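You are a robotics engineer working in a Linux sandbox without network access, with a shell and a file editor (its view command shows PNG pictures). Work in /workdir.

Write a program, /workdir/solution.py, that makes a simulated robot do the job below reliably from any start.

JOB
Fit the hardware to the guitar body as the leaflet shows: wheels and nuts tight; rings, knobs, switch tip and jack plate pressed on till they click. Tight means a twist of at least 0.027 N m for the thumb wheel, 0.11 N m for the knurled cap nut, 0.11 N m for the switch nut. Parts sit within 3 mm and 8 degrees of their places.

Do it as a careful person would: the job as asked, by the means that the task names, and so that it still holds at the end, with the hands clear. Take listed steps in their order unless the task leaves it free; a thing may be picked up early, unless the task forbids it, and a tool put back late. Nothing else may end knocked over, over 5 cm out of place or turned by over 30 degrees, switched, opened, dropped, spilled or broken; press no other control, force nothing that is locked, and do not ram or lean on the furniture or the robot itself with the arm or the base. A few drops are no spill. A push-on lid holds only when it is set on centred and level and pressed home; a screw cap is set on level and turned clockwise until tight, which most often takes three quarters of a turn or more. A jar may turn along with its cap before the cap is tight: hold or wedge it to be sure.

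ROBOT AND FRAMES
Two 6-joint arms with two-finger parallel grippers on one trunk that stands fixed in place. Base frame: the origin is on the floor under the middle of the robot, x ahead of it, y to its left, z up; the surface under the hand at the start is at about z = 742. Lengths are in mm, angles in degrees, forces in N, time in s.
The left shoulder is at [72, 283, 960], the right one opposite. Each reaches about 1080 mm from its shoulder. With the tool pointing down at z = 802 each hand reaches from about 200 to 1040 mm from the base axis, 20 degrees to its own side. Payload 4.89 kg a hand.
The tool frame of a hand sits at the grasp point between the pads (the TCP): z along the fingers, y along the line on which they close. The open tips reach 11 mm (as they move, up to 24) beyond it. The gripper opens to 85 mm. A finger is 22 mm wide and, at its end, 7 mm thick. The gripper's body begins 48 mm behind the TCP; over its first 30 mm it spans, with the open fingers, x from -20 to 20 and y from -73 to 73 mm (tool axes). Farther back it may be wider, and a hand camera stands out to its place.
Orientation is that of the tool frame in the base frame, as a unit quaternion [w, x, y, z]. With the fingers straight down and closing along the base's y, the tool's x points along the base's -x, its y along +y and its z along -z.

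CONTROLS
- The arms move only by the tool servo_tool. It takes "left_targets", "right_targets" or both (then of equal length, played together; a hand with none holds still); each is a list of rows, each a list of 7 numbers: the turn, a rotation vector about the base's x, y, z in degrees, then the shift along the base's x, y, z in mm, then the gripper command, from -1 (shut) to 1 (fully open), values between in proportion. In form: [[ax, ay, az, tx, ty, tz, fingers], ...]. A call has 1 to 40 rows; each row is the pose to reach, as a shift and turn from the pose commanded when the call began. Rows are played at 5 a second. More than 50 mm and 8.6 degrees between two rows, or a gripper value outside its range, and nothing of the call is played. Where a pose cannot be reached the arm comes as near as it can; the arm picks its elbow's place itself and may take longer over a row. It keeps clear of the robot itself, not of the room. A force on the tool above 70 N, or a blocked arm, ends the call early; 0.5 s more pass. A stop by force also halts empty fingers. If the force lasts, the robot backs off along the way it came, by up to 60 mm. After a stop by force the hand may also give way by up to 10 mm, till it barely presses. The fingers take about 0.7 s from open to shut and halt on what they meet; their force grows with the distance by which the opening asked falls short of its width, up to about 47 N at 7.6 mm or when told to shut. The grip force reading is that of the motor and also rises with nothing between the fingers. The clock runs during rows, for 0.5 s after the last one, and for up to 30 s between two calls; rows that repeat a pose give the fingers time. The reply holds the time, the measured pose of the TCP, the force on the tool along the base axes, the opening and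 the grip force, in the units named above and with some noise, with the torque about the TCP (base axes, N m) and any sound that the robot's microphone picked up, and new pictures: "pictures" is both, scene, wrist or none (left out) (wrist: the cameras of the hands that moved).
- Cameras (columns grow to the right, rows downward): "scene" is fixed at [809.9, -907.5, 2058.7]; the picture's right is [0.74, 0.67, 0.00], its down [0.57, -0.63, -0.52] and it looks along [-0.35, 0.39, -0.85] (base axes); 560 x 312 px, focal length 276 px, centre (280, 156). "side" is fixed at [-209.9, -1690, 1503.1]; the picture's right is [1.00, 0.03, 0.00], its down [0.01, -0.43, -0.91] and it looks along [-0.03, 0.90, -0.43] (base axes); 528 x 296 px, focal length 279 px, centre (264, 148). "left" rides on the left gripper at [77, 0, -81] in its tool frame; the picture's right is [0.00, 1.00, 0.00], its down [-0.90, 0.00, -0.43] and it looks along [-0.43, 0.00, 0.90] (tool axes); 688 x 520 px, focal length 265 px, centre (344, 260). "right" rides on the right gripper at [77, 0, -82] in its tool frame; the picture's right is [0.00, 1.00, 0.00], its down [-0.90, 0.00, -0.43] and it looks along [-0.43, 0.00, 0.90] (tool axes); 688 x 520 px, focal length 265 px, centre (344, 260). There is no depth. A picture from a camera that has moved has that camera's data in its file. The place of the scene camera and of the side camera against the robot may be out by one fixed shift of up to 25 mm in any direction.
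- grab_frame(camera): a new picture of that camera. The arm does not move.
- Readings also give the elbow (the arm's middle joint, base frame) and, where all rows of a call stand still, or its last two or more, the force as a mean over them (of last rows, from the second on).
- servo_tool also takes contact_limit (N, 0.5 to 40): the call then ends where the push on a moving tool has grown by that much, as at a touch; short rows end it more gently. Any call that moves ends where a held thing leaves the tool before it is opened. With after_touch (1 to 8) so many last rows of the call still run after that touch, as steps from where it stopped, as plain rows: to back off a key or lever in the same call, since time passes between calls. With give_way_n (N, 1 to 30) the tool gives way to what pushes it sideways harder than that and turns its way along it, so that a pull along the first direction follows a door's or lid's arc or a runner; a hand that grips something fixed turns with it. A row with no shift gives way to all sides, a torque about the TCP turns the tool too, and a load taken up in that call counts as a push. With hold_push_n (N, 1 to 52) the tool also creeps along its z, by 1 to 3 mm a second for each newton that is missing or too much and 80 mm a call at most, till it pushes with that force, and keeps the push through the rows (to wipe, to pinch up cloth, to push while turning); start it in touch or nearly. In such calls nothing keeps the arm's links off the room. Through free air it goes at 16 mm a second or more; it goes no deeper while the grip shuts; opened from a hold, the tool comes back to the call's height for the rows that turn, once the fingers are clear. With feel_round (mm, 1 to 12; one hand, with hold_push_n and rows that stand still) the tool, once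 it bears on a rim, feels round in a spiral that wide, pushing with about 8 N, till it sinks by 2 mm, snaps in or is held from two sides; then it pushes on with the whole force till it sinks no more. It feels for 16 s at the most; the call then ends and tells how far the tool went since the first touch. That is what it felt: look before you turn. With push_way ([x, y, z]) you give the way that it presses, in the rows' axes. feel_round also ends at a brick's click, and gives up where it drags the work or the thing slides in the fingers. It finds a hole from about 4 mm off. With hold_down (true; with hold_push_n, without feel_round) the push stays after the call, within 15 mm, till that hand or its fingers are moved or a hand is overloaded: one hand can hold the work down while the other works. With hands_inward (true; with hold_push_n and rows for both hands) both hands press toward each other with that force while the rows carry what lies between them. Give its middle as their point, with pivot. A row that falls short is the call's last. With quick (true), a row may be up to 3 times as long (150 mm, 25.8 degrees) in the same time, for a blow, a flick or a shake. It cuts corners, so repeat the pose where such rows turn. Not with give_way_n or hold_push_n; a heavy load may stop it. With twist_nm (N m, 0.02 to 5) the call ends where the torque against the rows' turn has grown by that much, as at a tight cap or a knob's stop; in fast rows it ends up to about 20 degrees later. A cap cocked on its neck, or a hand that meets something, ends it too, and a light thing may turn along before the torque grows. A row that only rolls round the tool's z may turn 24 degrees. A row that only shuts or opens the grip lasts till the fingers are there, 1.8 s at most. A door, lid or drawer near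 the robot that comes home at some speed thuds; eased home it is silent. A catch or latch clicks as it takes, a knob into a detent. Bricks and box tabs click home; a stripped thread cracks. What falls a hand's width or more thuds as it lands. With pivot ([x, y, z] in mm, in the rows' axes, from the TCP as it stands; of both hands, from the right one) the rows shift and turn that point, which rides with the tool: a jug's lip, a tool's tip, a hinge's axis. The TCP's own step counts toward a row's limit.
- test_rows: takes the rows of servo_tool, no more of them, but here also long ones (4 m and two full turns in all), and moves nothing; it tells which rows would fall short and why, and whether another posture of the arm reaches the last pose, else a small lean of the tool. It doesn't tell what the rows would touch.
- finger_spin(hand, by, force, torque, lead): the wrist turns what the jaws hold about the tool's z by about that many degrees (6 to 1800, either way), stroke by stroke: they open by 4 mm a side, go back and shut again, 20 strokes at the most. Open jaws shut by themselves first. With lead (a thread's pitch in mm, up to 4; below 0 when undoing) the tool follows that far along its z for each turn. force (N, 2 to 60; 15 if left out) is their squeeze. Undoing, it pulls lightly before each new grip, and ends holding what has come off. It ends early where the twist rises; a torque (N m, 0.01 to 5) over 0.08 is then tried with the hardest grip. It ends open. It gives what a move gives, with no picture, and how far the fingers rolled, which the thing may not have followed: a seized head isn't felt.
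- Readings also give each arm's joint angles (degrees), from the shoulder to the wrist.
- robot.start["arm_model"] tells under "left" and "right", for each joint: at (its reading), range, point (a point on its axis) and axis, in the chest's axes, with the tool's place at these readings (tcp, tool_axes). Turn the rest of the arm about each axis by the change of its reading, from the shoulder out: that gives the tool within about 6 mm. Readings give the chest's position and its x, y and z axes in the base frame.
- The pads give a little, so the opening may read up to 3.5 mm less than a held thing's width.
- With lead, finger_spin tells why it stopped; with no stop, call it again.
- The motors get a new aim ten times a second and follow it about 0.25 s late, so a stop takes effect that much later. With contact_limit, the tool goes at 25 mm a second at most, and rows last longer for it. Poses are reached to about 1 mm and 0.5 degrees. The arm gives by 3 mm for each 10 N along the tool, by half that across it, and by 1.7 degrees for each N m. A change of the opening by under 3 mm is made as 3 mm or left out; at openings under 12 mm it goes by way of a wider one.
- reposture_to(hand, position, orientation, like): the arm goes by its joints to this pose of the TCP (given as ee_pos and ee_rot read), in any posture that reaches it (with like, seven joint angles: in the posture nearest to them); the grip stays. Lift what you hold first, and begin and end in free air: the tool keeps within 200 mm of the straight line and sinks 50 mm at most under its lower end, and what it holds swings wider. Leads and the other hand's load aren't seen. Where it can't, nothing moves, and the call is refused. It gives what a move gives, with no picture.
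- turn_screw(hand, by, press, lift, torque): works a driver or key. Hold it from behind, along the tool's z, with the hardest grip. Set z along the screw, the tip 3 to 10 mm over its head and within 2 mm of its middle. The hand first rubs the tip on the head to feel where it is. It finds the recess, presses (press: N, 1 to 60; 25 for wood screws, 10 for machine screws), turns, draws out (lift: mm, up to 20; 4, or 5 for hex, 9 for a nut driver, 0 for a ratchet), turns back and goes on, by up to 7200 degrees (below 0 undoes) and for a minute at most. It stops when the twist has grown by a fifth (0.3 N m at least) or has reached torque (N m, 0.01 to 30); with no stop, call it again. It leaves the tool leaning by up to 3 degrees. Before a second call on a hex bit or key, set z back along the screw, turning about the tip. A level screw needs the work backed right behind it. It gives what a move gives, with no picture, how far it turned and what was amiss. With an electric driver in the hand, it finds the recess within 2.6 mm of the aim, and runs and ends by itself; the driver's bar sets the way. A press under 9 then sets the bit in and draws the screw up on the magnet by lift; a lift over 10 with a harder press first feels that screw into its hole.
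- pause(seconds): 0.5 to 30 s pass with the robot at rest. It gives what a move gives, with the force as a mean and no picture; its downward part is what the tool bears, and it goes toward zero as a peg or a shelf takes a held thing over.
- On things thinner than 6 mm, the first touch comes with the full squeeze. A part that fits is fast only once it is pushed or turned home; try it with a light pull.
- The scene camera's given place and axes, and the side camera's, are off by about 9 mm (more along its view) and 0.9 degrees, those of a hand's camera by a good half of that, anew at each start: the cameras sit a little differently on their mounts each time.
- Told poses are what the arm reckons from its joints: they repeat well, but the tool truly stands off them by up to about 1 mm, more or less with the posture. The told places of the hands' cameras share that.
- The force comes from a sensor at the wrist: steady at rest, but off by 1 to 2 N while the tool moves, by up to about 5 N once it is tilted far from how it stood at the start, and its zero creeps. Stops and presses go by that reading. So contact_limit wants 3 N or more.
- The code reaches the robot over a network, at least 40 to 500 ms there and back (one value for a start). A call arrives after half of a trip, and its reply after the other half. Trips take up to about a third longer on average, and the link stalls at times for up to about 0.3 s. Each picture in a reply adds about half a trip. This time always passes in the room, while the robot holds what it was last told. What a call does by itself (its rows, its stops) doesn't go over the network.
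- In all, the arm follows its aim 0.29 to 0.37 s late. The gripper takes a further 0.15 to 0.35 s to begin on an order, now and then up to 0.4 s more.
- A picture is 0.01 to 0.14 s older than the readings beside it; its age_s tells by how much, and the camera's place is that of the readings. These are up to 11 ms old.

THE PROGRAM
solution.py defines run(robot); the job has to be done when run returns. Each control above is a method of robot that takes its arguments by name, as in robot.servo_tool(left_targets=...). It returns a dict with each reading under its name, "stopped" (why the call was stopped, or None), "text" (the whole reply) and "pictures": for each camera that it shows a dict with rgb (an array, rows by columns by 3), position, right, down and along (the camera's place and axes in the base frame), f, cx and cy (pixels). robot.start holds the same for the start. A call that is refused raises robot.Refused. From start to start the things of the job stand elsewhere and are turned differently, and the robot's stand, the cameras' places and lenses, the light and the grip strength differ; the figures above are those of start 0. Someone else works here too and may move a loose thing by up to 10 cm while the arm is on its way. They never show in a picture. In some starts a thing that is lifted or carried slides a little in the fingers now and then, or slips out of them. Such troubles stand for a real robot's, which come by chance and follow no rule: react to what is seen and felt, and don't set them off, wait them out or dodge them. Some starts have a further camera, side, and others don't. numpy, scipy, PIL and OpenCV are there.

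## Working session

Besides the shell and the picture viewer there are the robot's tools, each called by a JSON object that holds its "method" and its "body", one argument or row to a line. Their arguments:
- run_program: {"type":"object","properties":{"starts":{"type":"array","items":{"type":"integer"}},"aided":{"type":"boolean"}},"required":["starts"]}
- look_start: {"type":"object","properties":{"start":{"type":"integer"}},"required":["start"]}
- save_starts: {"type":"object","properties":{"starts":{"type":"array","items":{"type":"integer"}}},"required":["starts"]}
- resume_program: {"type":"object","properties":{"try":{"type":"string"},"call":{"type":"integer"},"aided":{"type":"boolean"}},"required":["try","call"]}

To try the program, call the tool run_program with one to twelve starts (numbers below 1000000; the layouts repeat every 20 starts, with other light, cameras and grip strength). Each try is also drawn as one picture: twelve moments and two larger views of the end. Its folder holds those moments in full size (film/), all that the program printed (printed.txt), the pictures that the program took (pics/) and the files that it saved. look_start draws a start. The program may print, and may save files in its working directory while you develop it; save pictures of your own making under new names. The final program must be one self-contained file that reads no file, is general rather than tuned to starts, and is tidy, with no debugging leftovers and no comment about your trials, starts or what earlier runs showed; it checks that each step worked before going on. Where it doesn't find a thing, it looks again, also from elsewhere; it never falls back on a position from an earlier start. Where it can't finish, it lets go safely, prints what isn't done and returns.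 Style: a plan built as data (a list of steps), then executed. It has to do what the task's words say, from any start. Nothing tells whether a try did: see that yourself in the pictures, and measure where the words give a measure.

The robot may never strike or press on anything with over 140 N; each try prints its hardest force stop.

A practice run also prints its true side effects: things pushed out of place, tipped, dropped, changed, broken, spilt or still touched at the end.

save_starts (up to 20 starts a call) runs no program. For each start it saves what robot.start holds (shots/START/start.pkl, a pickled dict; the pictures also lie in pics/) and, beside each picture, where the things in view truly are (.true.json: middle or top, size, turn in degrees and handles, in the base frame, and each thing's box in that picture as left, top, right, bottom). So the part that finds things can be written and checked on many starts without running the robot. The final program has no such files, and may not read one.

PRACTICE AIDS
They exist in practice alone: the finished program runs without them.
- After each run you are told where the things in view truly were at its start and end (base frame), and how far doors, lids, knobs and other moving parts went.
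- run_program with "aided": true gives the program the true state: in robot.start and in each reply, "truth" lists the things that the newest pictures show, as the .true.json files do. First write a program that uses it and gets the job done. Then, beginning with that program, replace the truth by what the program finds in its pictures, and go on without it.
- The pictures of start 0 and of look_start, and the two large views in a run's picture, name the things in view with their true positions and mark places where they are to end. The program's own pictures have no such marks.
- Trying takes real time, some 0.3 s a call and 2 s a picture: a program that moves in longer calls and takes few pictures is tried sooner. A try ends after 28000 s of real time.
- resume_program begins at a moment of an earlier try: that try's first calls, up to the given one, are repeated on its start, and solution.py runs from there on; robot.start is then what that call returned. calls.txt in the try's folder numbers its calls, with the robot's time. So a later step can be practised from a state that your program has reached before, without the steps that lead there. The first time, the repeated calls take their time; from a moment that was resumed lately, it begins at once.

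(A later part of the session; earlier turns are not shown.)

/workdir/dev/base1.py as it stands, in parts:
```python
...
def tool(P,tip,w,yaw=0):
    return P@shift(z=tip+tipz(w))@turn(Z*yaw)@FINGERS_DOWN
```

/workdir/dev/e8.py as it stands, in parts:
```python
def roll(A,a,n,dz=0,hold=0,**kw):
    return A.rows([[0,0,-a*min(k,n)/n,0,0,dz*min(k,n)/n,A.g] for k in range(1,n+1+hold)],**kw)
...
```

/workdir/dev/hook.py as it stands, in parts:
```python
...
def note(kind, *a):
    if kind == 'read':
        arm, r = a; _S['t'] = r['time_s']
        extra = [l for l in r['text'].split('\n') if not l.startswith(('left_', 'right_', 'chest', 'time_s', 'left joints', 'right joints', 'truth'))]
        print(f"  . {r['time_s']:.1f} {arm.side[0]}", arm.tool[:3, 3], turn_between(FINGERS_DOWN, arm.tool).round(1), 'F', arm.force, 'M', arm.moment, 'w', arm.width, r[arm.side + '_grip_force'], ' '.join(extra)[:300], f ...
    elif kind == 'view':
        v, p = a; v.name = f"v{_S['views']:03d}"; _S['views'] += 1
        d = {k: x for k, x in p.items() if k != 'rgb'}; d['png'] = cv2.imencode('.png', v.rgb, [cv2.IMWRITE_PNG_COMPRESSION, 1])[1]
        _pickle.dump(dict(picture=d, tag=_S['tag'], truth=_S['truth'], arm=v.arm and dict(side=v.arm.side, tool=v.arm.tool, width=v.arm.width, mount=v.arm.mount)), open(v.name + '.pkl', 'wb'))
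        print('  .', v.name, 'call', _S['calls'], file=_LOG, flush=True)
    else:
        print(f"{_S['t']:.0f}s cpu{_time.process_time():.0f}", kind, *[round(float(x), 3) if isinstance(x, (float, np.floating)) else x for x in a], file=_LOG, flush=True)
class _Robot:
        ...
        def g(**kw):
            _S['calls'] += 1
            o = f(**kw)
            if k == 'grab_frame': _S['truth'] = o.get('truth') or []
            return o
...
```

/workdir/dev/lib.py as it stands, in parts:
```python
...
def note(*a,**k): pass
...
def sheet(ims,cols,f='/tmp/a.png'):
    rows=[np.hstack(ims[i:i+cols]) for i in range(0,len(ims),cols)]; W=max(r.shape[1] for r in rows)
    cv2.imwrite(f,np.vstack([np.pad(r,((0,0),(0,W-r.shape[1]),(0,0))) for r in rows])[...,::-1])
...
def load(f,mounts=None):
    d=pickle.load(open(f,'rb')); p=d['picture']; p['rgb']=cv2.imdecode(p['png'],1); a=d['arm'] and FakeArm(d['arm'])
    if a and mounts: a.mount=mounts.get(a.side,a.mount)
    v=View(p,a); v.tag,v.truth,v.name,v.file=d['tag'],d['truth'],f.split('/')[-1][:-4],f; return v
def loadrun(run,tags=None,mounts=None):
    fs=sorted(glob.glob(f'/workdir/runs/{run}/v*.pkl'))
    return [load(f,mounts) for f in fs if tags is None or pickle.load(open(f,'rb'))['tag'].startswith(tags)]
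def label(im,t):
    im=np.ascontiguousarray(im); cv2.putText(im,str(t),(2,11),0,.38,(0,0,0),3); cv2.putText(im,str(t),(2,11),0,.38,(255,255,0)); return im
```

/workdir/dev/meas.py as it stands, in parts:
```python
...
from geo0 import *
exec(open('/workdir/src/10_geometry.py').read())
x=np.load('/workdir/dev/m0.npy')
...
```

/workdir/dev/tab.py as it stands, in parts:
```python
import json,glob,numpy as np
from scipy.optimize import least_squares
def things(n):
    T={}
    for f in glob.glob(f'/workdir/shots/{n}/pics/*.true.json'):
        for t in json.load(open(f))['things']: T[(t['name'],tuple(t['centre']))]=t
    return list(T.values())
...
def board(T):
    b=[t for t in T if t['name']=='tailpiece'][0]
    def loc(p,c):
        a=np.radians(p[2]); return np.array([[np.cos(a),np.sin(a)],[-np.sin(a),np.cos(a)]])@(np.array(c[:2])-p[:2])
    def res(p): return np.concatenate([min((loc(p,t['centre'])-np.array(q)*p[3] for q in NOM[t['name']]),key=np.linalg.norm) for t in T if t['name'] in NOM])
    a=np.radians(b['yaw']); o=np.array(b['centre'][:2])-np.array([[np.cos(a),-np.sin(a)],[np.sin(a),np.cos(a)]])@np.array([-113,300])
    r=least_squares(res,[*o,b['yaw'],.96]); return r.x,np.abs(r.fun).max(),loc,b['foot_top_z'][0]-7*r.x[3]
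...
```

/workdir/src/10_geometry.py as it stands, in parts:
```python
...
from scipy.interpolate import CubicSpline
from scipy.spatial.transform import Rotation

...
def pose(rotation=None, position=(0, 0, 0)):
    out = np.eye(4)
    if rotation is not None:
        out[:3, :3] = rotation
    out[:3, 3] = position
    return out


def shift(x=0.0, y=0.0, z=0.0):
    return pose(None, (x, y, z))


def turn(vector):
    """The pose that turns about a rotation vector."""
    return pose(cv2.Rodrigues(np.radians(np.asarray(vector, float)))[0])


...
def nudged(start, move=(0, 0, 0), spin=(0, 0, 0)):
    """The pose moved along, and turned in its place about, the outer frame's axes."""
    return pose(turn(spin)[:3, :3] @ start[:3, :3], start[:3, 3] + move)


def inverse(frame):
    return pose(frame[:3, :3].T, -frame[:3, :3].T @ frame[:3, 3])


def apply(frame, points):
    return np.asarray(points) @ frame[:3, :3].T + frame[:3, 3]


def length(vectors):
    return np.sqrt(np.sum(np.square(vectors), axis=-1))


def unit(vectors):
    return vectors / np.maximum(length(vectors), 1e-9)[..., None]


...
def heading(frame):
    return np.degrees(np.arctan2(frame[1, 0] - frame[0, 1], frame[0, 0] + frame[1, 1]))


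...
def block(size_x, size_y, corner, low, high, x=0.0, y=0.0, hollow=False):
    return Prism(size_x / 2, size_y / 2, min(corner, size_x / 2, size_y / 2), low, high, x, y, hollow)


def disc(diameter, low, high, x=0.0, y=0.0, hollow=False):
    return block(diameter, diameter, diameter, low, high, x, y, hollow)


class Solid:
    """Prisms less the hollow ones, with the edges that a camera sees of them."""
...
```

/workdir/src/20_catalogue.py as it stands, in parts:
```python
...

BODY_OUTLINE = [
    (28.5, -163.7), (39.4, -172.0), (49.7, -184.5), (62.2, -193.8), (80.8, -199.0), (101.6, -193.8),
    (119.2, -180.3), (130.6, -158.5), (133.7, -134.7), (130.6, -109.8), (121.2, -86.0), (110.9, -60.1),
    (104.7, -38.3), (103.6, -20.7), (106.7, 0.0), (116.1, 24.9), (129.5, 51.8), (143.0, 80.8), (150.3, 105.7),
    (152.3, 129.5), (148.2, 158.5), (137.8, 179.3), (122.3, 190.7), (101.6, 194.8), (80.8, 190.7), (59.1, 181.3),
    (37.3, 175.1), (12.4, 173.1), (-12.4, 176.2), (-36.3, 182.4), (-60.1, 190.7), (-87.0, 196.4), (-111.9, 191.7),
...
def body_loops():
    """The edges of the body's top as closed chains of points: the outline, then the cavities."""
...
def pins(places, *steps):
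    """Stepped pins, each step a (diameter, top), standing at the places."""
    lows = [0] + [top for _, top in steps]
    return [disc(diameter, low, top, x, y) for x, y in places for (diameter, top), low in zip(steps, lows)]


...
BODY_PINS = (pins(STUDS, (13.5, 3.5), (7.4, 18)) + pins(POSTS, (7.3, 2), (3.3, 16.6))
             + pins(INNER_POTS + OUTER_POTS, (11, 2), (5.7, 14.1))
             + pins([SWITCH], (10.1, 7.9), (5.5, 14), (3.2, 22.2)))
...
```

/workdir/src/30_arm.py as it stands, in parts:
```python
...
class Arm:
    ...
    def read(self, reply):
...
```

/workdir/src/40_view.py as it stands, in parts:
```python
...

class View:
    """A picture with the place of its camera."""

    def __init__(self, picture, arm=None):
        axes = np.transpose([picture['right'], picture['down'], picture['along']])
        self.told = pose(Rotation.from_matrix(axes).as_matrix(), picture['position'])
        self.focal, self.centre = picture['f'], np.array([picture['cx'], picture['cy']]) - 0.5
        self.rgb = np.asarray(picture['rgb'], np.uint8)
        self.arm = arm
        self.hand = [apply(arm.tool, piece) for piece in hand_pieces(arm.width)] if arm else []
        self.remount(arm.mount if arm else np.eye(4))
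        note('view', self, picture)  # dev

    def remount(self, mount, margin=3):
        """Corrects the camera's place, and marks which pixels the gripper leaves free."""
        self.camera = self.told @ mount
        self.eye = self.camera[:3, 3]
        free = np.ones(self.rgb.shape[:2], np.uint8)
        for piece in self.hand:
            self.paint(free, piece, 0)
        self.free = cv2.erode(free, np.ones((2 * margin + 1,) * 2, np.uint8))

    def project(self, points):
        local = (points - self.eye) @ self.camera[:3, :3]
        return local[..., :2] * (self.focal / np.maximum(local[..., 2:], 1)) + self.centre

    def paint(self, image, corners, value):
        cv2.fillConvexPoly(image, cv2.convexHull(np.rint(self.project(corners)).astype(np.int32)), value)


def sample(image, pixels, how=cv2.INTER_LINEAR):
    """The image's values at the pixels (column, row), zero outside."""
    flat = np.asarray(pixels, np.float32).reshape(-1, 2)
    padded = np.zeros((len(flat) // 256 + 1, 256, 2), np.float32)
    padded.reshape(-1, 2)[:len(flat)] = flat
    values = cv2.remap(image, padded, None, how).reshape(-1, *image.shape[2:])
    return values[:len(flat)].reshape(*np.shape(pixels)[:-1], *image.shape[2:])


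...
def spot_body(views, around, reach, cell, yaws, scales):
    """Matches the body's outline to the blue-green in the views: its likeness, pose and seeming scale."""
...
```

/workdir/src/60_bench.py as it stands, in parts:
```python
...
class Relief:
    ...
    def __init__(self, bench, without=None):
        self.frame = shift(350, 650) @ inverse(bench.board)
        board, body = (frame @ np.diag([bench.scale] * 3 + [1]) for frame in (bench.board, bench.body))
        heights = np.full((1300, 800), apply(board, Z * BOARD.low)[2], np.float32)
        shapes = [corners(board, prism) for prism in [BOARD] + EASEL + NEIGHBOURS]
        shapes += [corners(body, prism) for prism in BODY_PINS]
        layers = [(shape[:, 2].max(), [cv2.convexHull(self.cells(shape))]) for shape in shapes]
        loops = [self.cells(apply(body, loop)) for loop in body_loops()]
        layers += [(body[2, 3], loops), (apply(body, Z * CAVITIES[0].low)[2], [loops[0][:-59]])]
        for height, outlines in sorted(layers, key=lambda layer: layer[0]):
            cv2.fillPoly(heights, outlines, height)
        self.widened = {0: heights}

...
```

```bash
cd /workdir
sed -i "s/'right joints', 'truth'))\]/'right joints', 'truth', 'stops so far'))]/" dev/hook.py
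python3 - <<'E'
s=open('src/40_view.py').read()
s=s.replace('''

def sample(image''','''
    @functools.cached_property
    def smooth(self):
        """The picture with its grain evened out and its dark tones spread."""
        return 16 * np.sqrt(cv2.GaussianBlur(self.rgb.astype(np.float32), (0, 0), 0.7) + 12)

    def seek(self, points, tangents, reach):
        """Looks across the model's edges for edges in the picture, about that many pixels far.

        Gives each point's pixel, the direction across, the offset found, and how well it is borne out.
        """
        pixels = self.project(points)
        along = unit(self.project(points + 0.1 * tangents) - pixels)
        across = along[:, ::-1] * (-1, 1)
        steps = np.arange(-np.ceil(2.5 * reach) - 1, np.ceil(2.5 * reach) + 1.1, 0.5)
        lines = pixels[:, None] + across[:, None] * steps[:, None]
        profile = sum(sample(self.smooth, lines + k * along[:, None]) for k in (-0.8, 0.8)) / 2
        slope = length(profile[:, 2:] - profile[:, :-2])
        before, here, after = slope[:, :-2], slope[:, 1:-1], slope[:, 2:]
        peak = (here > before) & (here >= after)
        offsets = steps[2:-2] + peak * 0.25 * (before - after) / np.minimum(before + after - 2 * here, -1e-6)
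        weights = peak * here ** 2 / (here ** 2 + EDGE_CONTRAST ** 2) * np.exp(-0.5 * (offsets / reach) ** 2)
        total = weights.sum(1)
        return pixels, across, (weights * offsets).sum(1) / np.maximum(total, 1e-9), weights.max(1)


def sample(image''')
s=s.replace('''class View:''','''EDGE_CONTRAST = 12


class View:''')
s+='''

def in_sight(model, frame, view):
    """The model's edge points and tangents that the view shows with the model at that pose."""
    points, tangents, _ = model.edges(apply(np.linalg.inv(frame), view.eye))
    pixels = view.project(apply(frame, points))
    shown = sample(view.free, pixels, cv2.INTER_NEAREST) > 0
    return points[shown], tangents[shown]


def align(model, views, placing, spread, reaches, values=None):
    """Lays the model's edges on those in the views, seeking them ever more narrowly.

    placing(values, view) is the model's pose for some values, and spread tells how far each may lie from zero.
    Gives the best values, and for each view how well each of its edge points is borne out.
    """
    values = np.zeros(len(spread)) if values is None else values
    for count, reach in enumerate(reaches):
        if count % 4 == 0:
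            sights = [in_sight(model, placing(values, view), view) for view in views]
        stiffness = np.diag(np.asarray(spread, float) ** -2)
        pull = -stiffness @ values
        supports = []
        for view, (points, tangents) in zip(views, sights):
            frame = placing(values, view)
            pixels, across, offsets, support = view.seek(apply(frame, points), tangents @ frame[:3, :3].T, reach)
            moved = [view.project(apply(placing(values + step, view), points)) for step in 1e-4 * np.eye(len(values))]
            slopes = np.sum((moved - pixels) * across, axis=2) / 1e-4
            weights = support / (support + 0.3) / (2 * reach ** 2)
            stiffness += (slopes * weights) @ slopes.T
            pull += (slopes * weights) @ offsets
            supports.append(support)
        values = values + np.linalg.solve(stiffness, pull)
    return values, supports
'''
s=s.replace('''        free = np.ones(self.rgb.shape[:2], np.uint8)
''','''        free = np.pad(np.ones(np.subtract(self.rgb.shape[:2], 2), np.uint8), 1)
''')
open('src/40_view.py','w').write(s)
s=open('src/20_catalogue.py').read()
s=s.replace('''    return [disc(diameter, low, top, x, y) for x, y in places for (diameter, top), low in zip(steps, lows)]''','''    return [[disc(diameter, low, top, x, y) for (diameter, top), low in zip(steps, lows)] for x, y in places]''')
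s=s.replace('''
BOARD = ''','''

class BodyModel:
    """The edges of the guitar body's top and of the pins that stand on it."""

    def __init__(self, scale=1.0):
        self.points = scale * np.vstack(body_loops())
        self.tangents = unit(np.vstack([np.roll(loop, -1, 0) - np.roll(loop, 1, 0) for loop in body_loops()]))
        self.pins = [Solid(pin, scale, 2) for pin in BODY_PINS]

    def edges(self, eye):
        own = self.points, self.tangents, np.ones(len(self.points), bool)
        return [np.concatenate(column) for column in zip(own, *(pin.edges(eye) for pin in self.pins))]


BOARD = ''')
open('src/20_catalogue.py','w').write(s)
s=open('src/60_bench.py').read()
s=s.replace("for prism in BODY_PINS]","for pin in BODY_PINS for prism in pin]")
open('src/60_bench.py','w').write(s)
E
cat > src/45_calibrate.py <<'E'


def calibrate(views, body):
    """From views all round the body: its pose, its scale, each camera's true seat, and how well all agrees."""
    sides = sorted({view.arm.side for view in views})
    spread = np.array([30, 30, 15, 0.05, 0.05, 10, 0.06] + [8, 8, 8, 1.5, 1.5, 1.5] * len(sides))

    def mount(values, side):
        return nudged(np.eye(4), *values[7 + 6 * sides.index(side):][:6].reshape(2, 3))

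    def placing(values, view):
        correction = view.camera @ inverse(view.told @ mount(values, view.arm.side))
        return correction @ nudged(body, values[:3], values[3:6]) @ scaling(USUAL_SCALE + values[6])

    marks, spotted = body_loops()[0][::12], []
    for view in views:
        view.remount(np.eye(4), 25)
        _, frame, scale = spot_body([view], body[:3, 3], 260, 4, heading(body) + np.arange(-10, 11, 2.5),
                                    np.arange(0.8, 1.15, 0.04))
        pixels = view.project(apply(frame, scale * marks))
        spotted.append((view, pixels, sample(view.free, pixels)[:, None] / 15))

    def misfits(values):
        gaps = [weight * (view.project(apply(placing(values, view), marks)) - pixels) for view, pixels, weight in spotted]
        return np.r_[np.ravel(gaps), values / spread]

    values = least_squares(misfits, np.zeros(len(spread)), x_scale=spread, loss='soft_l1', max_nfev=12).x
    note('coarse', values)  # dev
    for reaches in ((9, 9, 7, 7, 5, 5, 4, 3), (3, 2, 2, 1.5, 1.5, 1, 1, 0.8)):
        values, supports = align(BodyModel(), views, placing, spread, reaches, values)
        for view in views:
            view.remount(mount(values, view.arm.side))
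    note('calibrated', values, np.array([support.mean() for support in supports]))  # dev
    return (nudged(body, values[:3], values[3:6]), USUAL_SCALE + values[6],
            {side: mount(values, side) for side in sides}, min(support.mean() for support in supports))
E
python3 - <<'E'
s=open('/workdir/src/10_geometry.py').read()
s=s.replace("from scipy.spatial","from scipy.optimize import least_squares\nfrom scipy.spatial")
s=s.replace('''def turn(vector''','''def scaling(scale):
    return pose(scale * np.eye(3))


def turn(vector''')
open('/workdir/src/10_geometry.py','w').write(s)
s=open('/workdir/src/20_catalogue.py').read()
s=s.replace("BODY_OUTLINE = [","USUAL_SCALE = 0.96\nBODY_OUTLINE = [",1)
open('/workdir/src/20_catalogue.py','w').write(s)
E
cat > dev/t2.py <<'E'
import lib; from lib import *
import tab,re,os
N={}
def nt(k,*a): N[k]=a
lib.note=nt
for r in sorted(glob.glob('/workdir/runs/01[12]_*')):
    r=r.split('/')[-1]; n=int(r.split('start')[1])%20
    V=loadrun(r,('start',)); l,G,_=spot_body(V,(400,0,797),1000,7,range(0,360,5),[.96])
    V=loadrun(r,('cal','over')); t=time.time()
    body,s,m,q=calibrate(V,G); p=tab.board(tab.things(n))[0]
    touch=[np.array(x.split(),float) for x in re.findall(r'touch \w+ \[(.*)\]',open(f'/workdir/runs/{r}/log.txt').read())]
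    print(r[9:],body[:2,3]-p[:2],f'{heading(body)-p[2]:.2f} s{s-p[3]:.4f} q{q:.2f} {time.time()-t:.1f}s',np.array([apply(inverse(body),x)[2] for x in touch]),N['calibrated'][0][7:].round(1),np.abs(N['coarse'][0]-N['calibrated'][0]).max().round(1))
    pickle.dump((body,s,m),open(f'/workdir/runs/{r}/cal.pkl','wb'))
E
cd dev; python3 t2.py
```

```text
3 [ 0.67 -3.72] 0.08 s0.0001 q0.56 4.2s [0.78 0.28] [ 0.7  0.6 -0.5 -0.3 -0.2 -0.   3.7  0.5  4.8 -0.2 -0.5 -0.7] 3.8
5 [-2.26 -3.22] -0.01 s0.0012 q0.64 4.1s [0.2] [-0.5  0.5  9.3 -0.   0.3 -0.1 -2.   2.  -5.  -0.5 -0.6 -0.3] 3.3
100 [ 0.19 -3.81] 0.05 s-0.0008 q0.53 4.1s [0.49 0.59] [ -3.8   3.6  -4.6  -0.8   0.3  -0.1   2.2   4.2 -14.7   0.2   0.1   0.2] 3.7
101 [-0.01 -3.96] 0.06 s0.0011 q0.57 3.9s [0.35 0.65] [-0.5  1.7  5.6 -0.2  0.2 -0.2  1.4 -1.7 -2.  -0.1 -0.1 -0.6] 4.1
102 [ 0.13 -3.69] 0.11 s0.0012 q0.59 3.9s [0.2  0.01] [ 3.1 -3.1  1.  -0.4 -0.4 -0.  -1.8 -0.3  6.5 -0.5 -0.1 -1. ] 4.9
103 [ 0.07 -3.88] -0.06 s0.0011 q0.62 3.9s [-0.32  0.98] [ 0.5 -4.8 -0.9 -0.3 -0.3  0.6 -1.1  1.8 -2.6 -0.1 -0.2 -0.5] 3.8
104 [ 0.49 -4.17] -0.01 s0.0011 q0.53 4.1s [0.69 0.29] [-0.8  1.9  0.2 -0.   0.   0.4 -4.2  8.6 -2.7  0.3  0.7  0.1] 2.6
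105 [-2.61 -3.18] -0.18 s0.0002 q0.69 1.8s [0.1] [ 1.1  0.9 -5.2  0.3 -0.1  0.6] 2.0
106 [ 1.32 -4.01] 0.08 s0.0022 q0.64 3.9s [-0.52  0.88] [-3.2  3.7 -2.7 -0.5  0.2  0.2 -8.2  4.1  1.7 -0.7 -0.4 -0.2] 5.0
107 [-2.47 -3.67] -0.12 s0.0004 q0.66 1.9s [0.77] [ 0.2  1.6 -2.6 -0.3 -0.4  0.5] 3.1
108 [ 0.74 -3.93] 0.14 s0.0020 q0.69 4.0s [0.46 0.26] [ 2.6 -1.8  6.5 -0.1 -0.3  0.3  0.4  3.2 -6.9 -0.1 -0.3 -0.1] 2.2
109 [ 0.64 -3.94] -0.04 s-0.0014 q0.64 4.1s [-0.01  0.29] [  0.2   1.8 -12.4   0.1  -0.3  -0.4   5.4   5.7  -5.3  -0.5  -0.5  -0.3] 3.2
110 [ 0.13 -3.38] 0.15 s-0.0003 q0.51 4.0s [0.01 0.61] [ 2.3  0.7  4.8 -0.4  0.1  0.3 -0.1  3.3  3.7 -0.3  0.1 -0.4] 4.4
111 [ 0.11 -3.92] 0.00 s0.0007 q0.63 3.9s [0.36 0.26] [ 1.  -1.3  6.3  0.4  0.2  0.1  2.2  1.9 -0.5  0.4 -0.4 -0.2] 4.7
```

```bash
cd /workdir/dev; cat >> lib.py <<'E'
def calruns(tags,pat='01[12]_*'):
    for f in sorted(glob.glob(f'/workdir/runs/{pat}/cal.pkl')):
        body,s,m=pickle.load(open(f,'rb')); r=f.split('/')[-2]
        yield r,body,s,[v for v in loadrun(r,tags,m) if v.arm and v.arm.side in m]
def tile(v,F,S,size=200,pad=1.4,draw=True,gamma=1):
    P,T,o=S.edges(apply(inverse(F),v.eye))[:3]; uv=v.project(apply(F,P))
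    c=(uv.min(0)+uv.max(0))/2; k=size/(np.ptp(uv,axis=0).max()*pad)
    M=-np.array([[k,0,size/2-k*c[0]],[0,k,size/2-k*c[1]]]); M[:,2]+=size
    im=(255*(cv2.warpAffine(v.rgb,M,(size,size),flags=cv2.INTER_CUBIC)/255.)**gamma).astype(np.uint8)
    for q in (uv@M[:,:2].T+M[:,2]) if draw else []: cv2.circle(im,(int(q[0]*16),int(q[1]*16)),6,(255,0,0),-1,cv2.LINE_AA,4)
    return im
E
cat > t3.py <<'E'
from lib import *
import lib
D=[(body@scaling(s),V[::2]) for r,body,s,V in calruns(('cal',))]
K=np.array(BODY_OUTLINE); 
for it,reach in enumerate((2,1.5,1,1)):
    lib.BODY_OUTLINE[:]=[tuple(k) for k in K]; body_loops.cache_clear()
    M=BodyModel(); P,T=M.points,M.tangents; Nn=np.cross(T,Z)
    H=np.zeros((len(P),2,2))+np.eye(2)*.5; g=np.zeros((len(P),2)); sup=np.zeros((len(P),2))
    for F,V in D:
        for v in V:
            px,ac,off,su=v.seek(apply(F,P),T@F[:3,:3].T,reach); fr=sample(v.free,px,0); w=su/(su+.3)*fr; del v.smooth
            J=np.stack([((v.project(apply(F,P+.01*d))-px)*ac).sum(1)/.01 for d in (Nn,Z)],1)
            H+=w[:,None,None]*J[:,:,None]*J[:,None]; g+=(w*off)[:,None]*J; sup+=np.c_[su*fr,fr]
    d1=g[:,0]/H[:,0,0]; d2=np.linalg.solve(H,g[...,None])[...,0]
    n0=len(body_loops()[0]); n=n0-60
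    kn=np.r_[0,np.cumsum(length(np.diff(K,axis=0)))]; Bm=CubicSpline(kn,np.eye(len(K)))(np.arange(0,kn[-1],3))
    dk=np.linalg.solve(Bm.T@Bm+.05*np.eye(len(K)),Bm.T@d1[:n]); t=unit(CubicSpline(kn,K)(kn,1)); K=K+dk[:,None]*np.c_[t[:,1],-t[:,0]]
    print('rms',d1[:n].std(),'z',d2[:n,1].mean(),d2[:n,1].std(),'n',d2[:n,0].mean())
print('pocket',d1[n:n0:2].round(1)); i=n0
for L in body_loops()[1:]:
    j=i+len(L); print(np.linalg.lstsq(np.c_[Nn[i:j,:2],Nn[i:j,:2]**2],d2[i:j,0])[0],'z',d2[i:j,1].mean().round(2),(sup[i:j,0].sum()/sup[i:j,1].sum()).round(2)); i=j
np.save('/tmp/K.npy',K)
F,V=D[2]; sheet([tile(V[0],F,M,700,.8),tile(D[5][1][2],D[5][0],M,700,.8)],2)
E
python3 t3.py
```

```text
rms 0.44957412189903817 z -0.09534673487669255 0.36494489755355086 n 0.2023571457034667
rms 0.10770759503358088 z -0.1407336117357228 0.3173063124107309 n 0.06307638621809543
rms 0.06484479041941364 z -0.136726134521638 0.27753677566936674 n 0.022548868106261433
rms 0.05515681019934473 z -0.13460411467211678 0.27624678920784285 n 0.03338523985851325
pocket [-0.2 -0.2 -0.1 -0.1 -0.1 -0.   0.1  0.   0.   0.1  1.2  0.1 -0.   0.   0.   0.1  0.1  0.1  0.2  0.3  1.  -0.1 -0.1 -0.1 -0.1  0.1  0.   0.2  0.2  0.5]
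[ 0.12 -0.06 -0.06 -0.11] z -0.26 0.82
[ 0.12  0.02 -0.17 -0.03] z -0.01 0.82
[ 0.16  0.1  -0.18  0.1 ] z 0.36 0.77
[ 0.11 -0.05 -0.1   0.05] z -0.06 0.72
```

View /tmp/a.png

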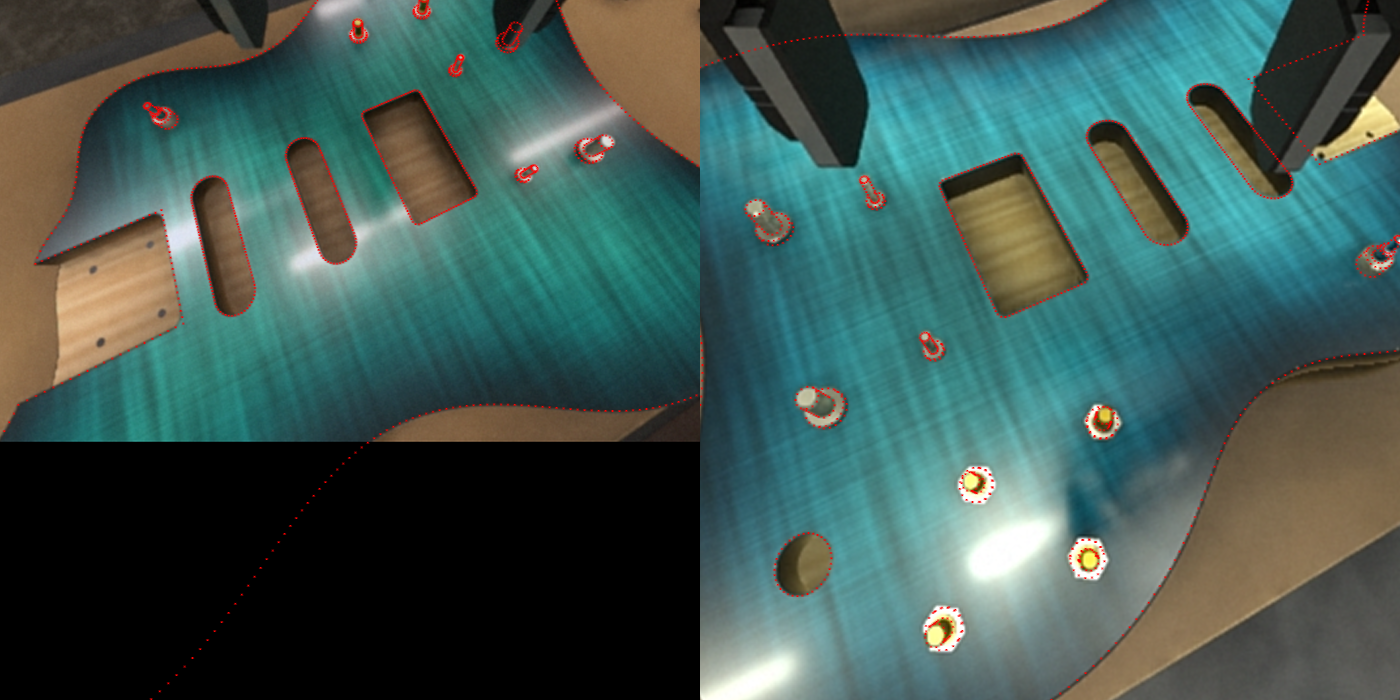

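```bash
cd /workdir/dev; python3 - <<'E'
import numpy as np,textwrap,re
K=np.load('/tmp/K.npy')-(.15,0)
t=textwrap.fill(', '.join(f'({x:.1f},_{y:.1f})' for x,y in K),116,initial_indent='    ',subsequent_indent='    ').replace('_',' ')
s=open('../src/20_catalogue.py').read(); s=re.sub(r'BODY_OUTLINE = \[\n.*?\]\n','BODY_OUTLINE = [\n'+t+']\n',s,1,re.S); open('../src/20_catalogue.py','w').write(s)
E
python3 t2.py | cut -c1-62; cat > t4.py <<'E'
from lib import *
E=[];ims=[]
for r,body,s,V in calruns(('cal','low','close','survey','over')):
    M=BodyModel(s); e=[]
    for v in V:
        if v.tag in('cal','low'):
            x,su=align(M,[v],lambda x,v:nudged(body,x[:3],x[3:]),[3,3,.7,.2,.2,2],(3,2,1.5,1,1,.8))
            p=v.arm.tool[:3,3]*(1,1,0)+Z*body[2,3]; e.append(np.r_[apply(nudged(body,x[:3],x[3:])@inverse(body),p)-p,x[3:]])
    E+=e; T={t['name']:t for v in V for t in v.truth}; B=body@shift(0,4*s,-42*s)
    print(r[9:],round(s,3),*[(apply(inverse(B),T[k]['centre']).round().tolist(),T[k]['size'][0]) for k in ('shirt basket','body hardware leaflet','jack plate') if k in T],T.get('jack plate',{}).get('tilt'))
    for v in V:
        if v.tag.startswith('close') and r[9:] in('3','101','104','110','106') and v.tag[6:] in T:
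            ims.append(label(tile(v,shift(*T[v.tag[6:]]['centre']),Solid([disc(40 if 'jack' in v.tag else 64,-1,1)]),130,draw=False,gamma=.7),r[9:]+v.name))
print(np.std(E,0),np.abs(E).max(0)); sheet(ims,12)
E
python3 t4.py | sed 's/\.0//g'
```

```text
3 [ 0.76 -3.71] 0.08 s-0.0001 q0.58 3.9s [0.85 0.35] [ 0.6  0.
5 [-2.19 -3.29] -0.02 s0.0010 q0.67 4.0s [0.26] [-0.7  0.5  9.
100 [ 0.32 -3.8 ] 0.09 s-0.0011 q0.53 3.8s [0.47 0.57] [ -4.1 
101 [ 0.07 -3.97] 0.06 s0.0010 q0.61 3.8s [0.4 0.7] [-0.7  1.7
102 [ 0.2  -3.69] 0.09 s0.0009 q0.60 3.9s [0.23 0.03] [ 3.  -3
103 [ 0.17 -3.89] -0.06 s0.0012 q0.65 4.0s [-0.26  1.04] [ 0.4
104 [ 0.59 -4.16] 0.00 s0.0009 q0.53 4.0s [0.75 0.35] [-0.9  2
105 [-2.54 -3.25] -0.19 s0.0001 q0.74 2.0s [0.14] [ 1.1  0.8 -
106 [ 1.39 -4.  ] 0.07 s0.0019 q0.64 4.1s [-0.47  0.93] [-3.3 
107 [-2.43 -3.75] -0.14 s0.0007 q0.68 1.9s [0.83] [ 0.3  1.5 -
108 [ 0.84 -3.92] 0.15 s0.0018 q0.71 4.0s [0.5 0.3] [ 2.4 -1.8
109 [ 0.74 -3.94] -0.03 s-0.0012 q0.66 3.9s [0.04 0.34] [  0. 
110 [ 0.23 -3.4 ] 0.13 s-0.0001 q0.54 3.9s [0.1 0.7] [ 2.2  0.
111 [ 0.22 -3.92] 0.01 s0.0006 q0.64 3.9s [0.43 0.33] [ 0.8 -1
3 0.926 ([202, 635, 30], 302) ([253, -0, 173], 407) ([-19, -422, -4], 31) 0
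5 0.936 ([254, -0, 167], 389) ([122, -312, 9], 32) 0
100 0.964 ([178, -303, -3], 33) 0
101 0.989 ([201, 634, 30], 284) ([254, -1, 179], 426) ([81, -440, -3], 34) 0
102 0.927 ([201, 634, 30], 302) ([253, -1, 184], 436) ([-59, -414, -4], 31) 0
103 0.928 ([200, 636, 31], 302) ([253, 1, 174], 407) ([-18, -421, -4], 31) 0
104 0.98 ([200, 635, 31], 285) ([254, 1, 170], 402) ([133, -428, -4], 33) 0
105 0.936 ([199, 635, 30], 303) ([254, 1, 167], 389) ([123, -311, 9], 32) 0
106 0.96 ([201, 635, 32], 312) ([253, -0, 184], 446) ([-118, -431, -5], 33) 0
107 0.994 ([199, 636, 30], 305) ([258, 1, 176], 416) ([55, -440, -4], 34) 0
108 0.939 ([253, -1, 167], 390) ([109, -317, 10], 32) 0
109 0.945 ([200, 635, 26], 273) ([247, -8, 176], 418) ([-35, -447, -3], 32) 0
110 0.945 ([145, -412, -3], 32) 0
111 0.952 ([200, 635, 28], 298) ([260, 4, 166], 388) ([36, -448, -4], 32) 0
[0.2  0.21 0.15 06 06 04] [0.56 0.78 0.45 0.18 0.16 0.17]<stdin>:4: DeprecationWarning: 'count' is passed as positional argument
```

View /tmp/a.png

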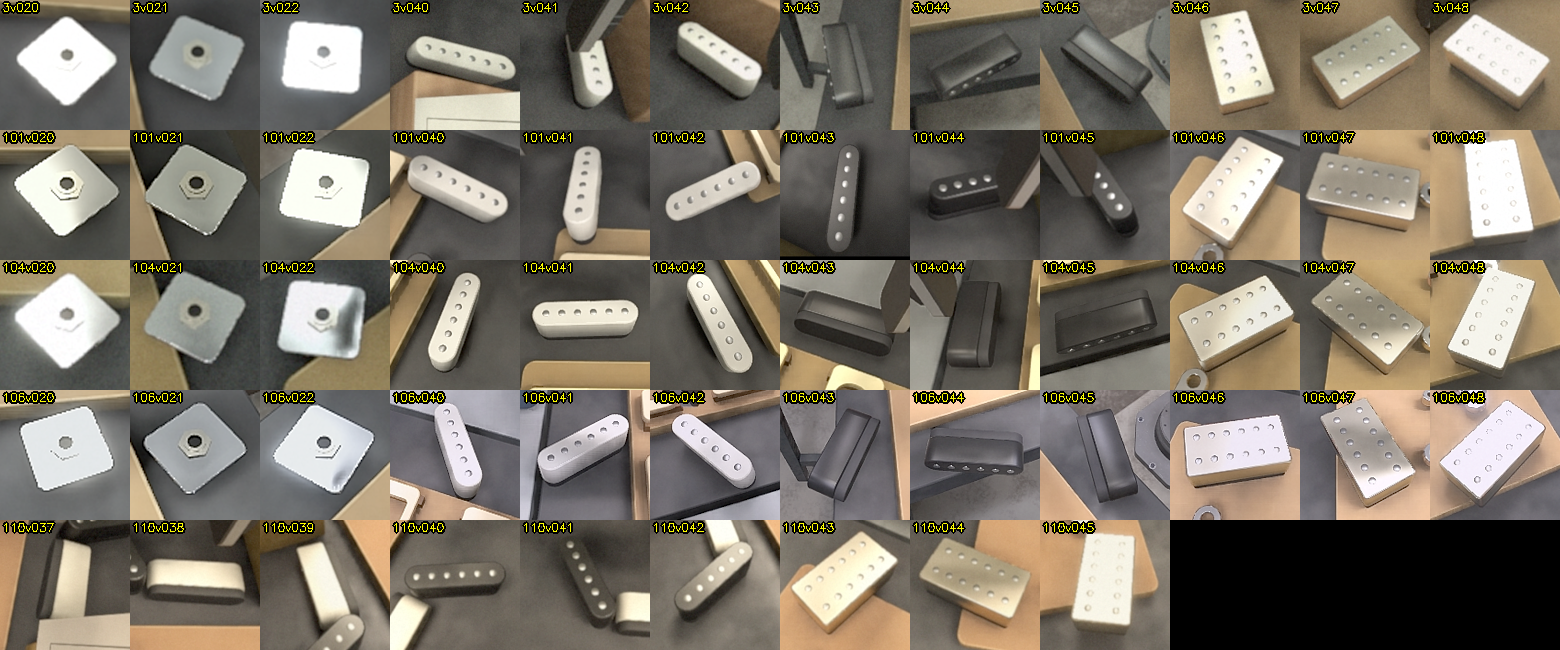

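```bash
cd /workdir/dev
cat > t5.py <<'E'
from lib import *
ims=[]
for r,body,s,V in calruns(('survey','over','close','rack'),'012_start1[01][136]'):
    B=body@shift(0,4*s,-42*s); T={t['name']:t for v in V for t in v.truth}; print(r,T['body hardware leaflet'],B[2,3]-14*s)
    if r.endswith('101'): continue
    for v in ([v for v in V if v.tag=='survey'][k] for k in (3,8)):
        im=(255*(v.rgb/255.)**.7).astype(np.uint8); F=B@shift(z=-14*s)
        for S in (Solid([block(180,440,1,0,50,255)],1,3),Solid([block(340,850,8,0,14)],s,3),Solid([block(560,950,1,-1,0,65)],1,3)):
            P=S.edges(apply(inverse(F),v.eye))[0]
            for q in v.project(apply(F,P)):
                if abs(q).max()<999: cv2.circle(im,(int(q[0]*16),int(q[1]*16)),8,(255,0,0),-1,cv2.LINE_AA,4)
        ims.append(im[:340])
sheet(ims,2)
E
python3 t5.py
```

```text
012_start101 {'name': 'body hardware leaflet', 'centre': [880.0, -151.0, 927.0], 'size': [426.0, 167.0, 283.0], 'yaw': -96.0, 'tilt': 0, 'foot_top_z': [785.0, 1068.0]} 734.7319562120049
012_start103 {'name': 'body hardware leaflet', 'centre': [1045.0, 1.0, 921.0], 'size': [407.0, 160.0, 270.0], 'yaw': -86.0, 'tilt': 0, 'foot_top_z': [785.0, 1056.0]} 734.5777906026724
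012_start106 {'name': 'body hardware leaflet', 'centre': [990.0, -37.0, 947.0], 'size': [446.0, 175.0, 297.0], 'yaw': -84.0, 'tilt': 0, 'foot_top_z': [799.0, 1096.0]} 749.2911504034926
012_start111 {'name': 'body hardware leaflet', 'centre': [889.0, -126.0, 918.0], 'size': [388.0, 152.0, 258.0], 'yaw': -93.0, 'tilt': 0, 'foot_top_z': [789.0, 1047.0]} 738.997265324125
```

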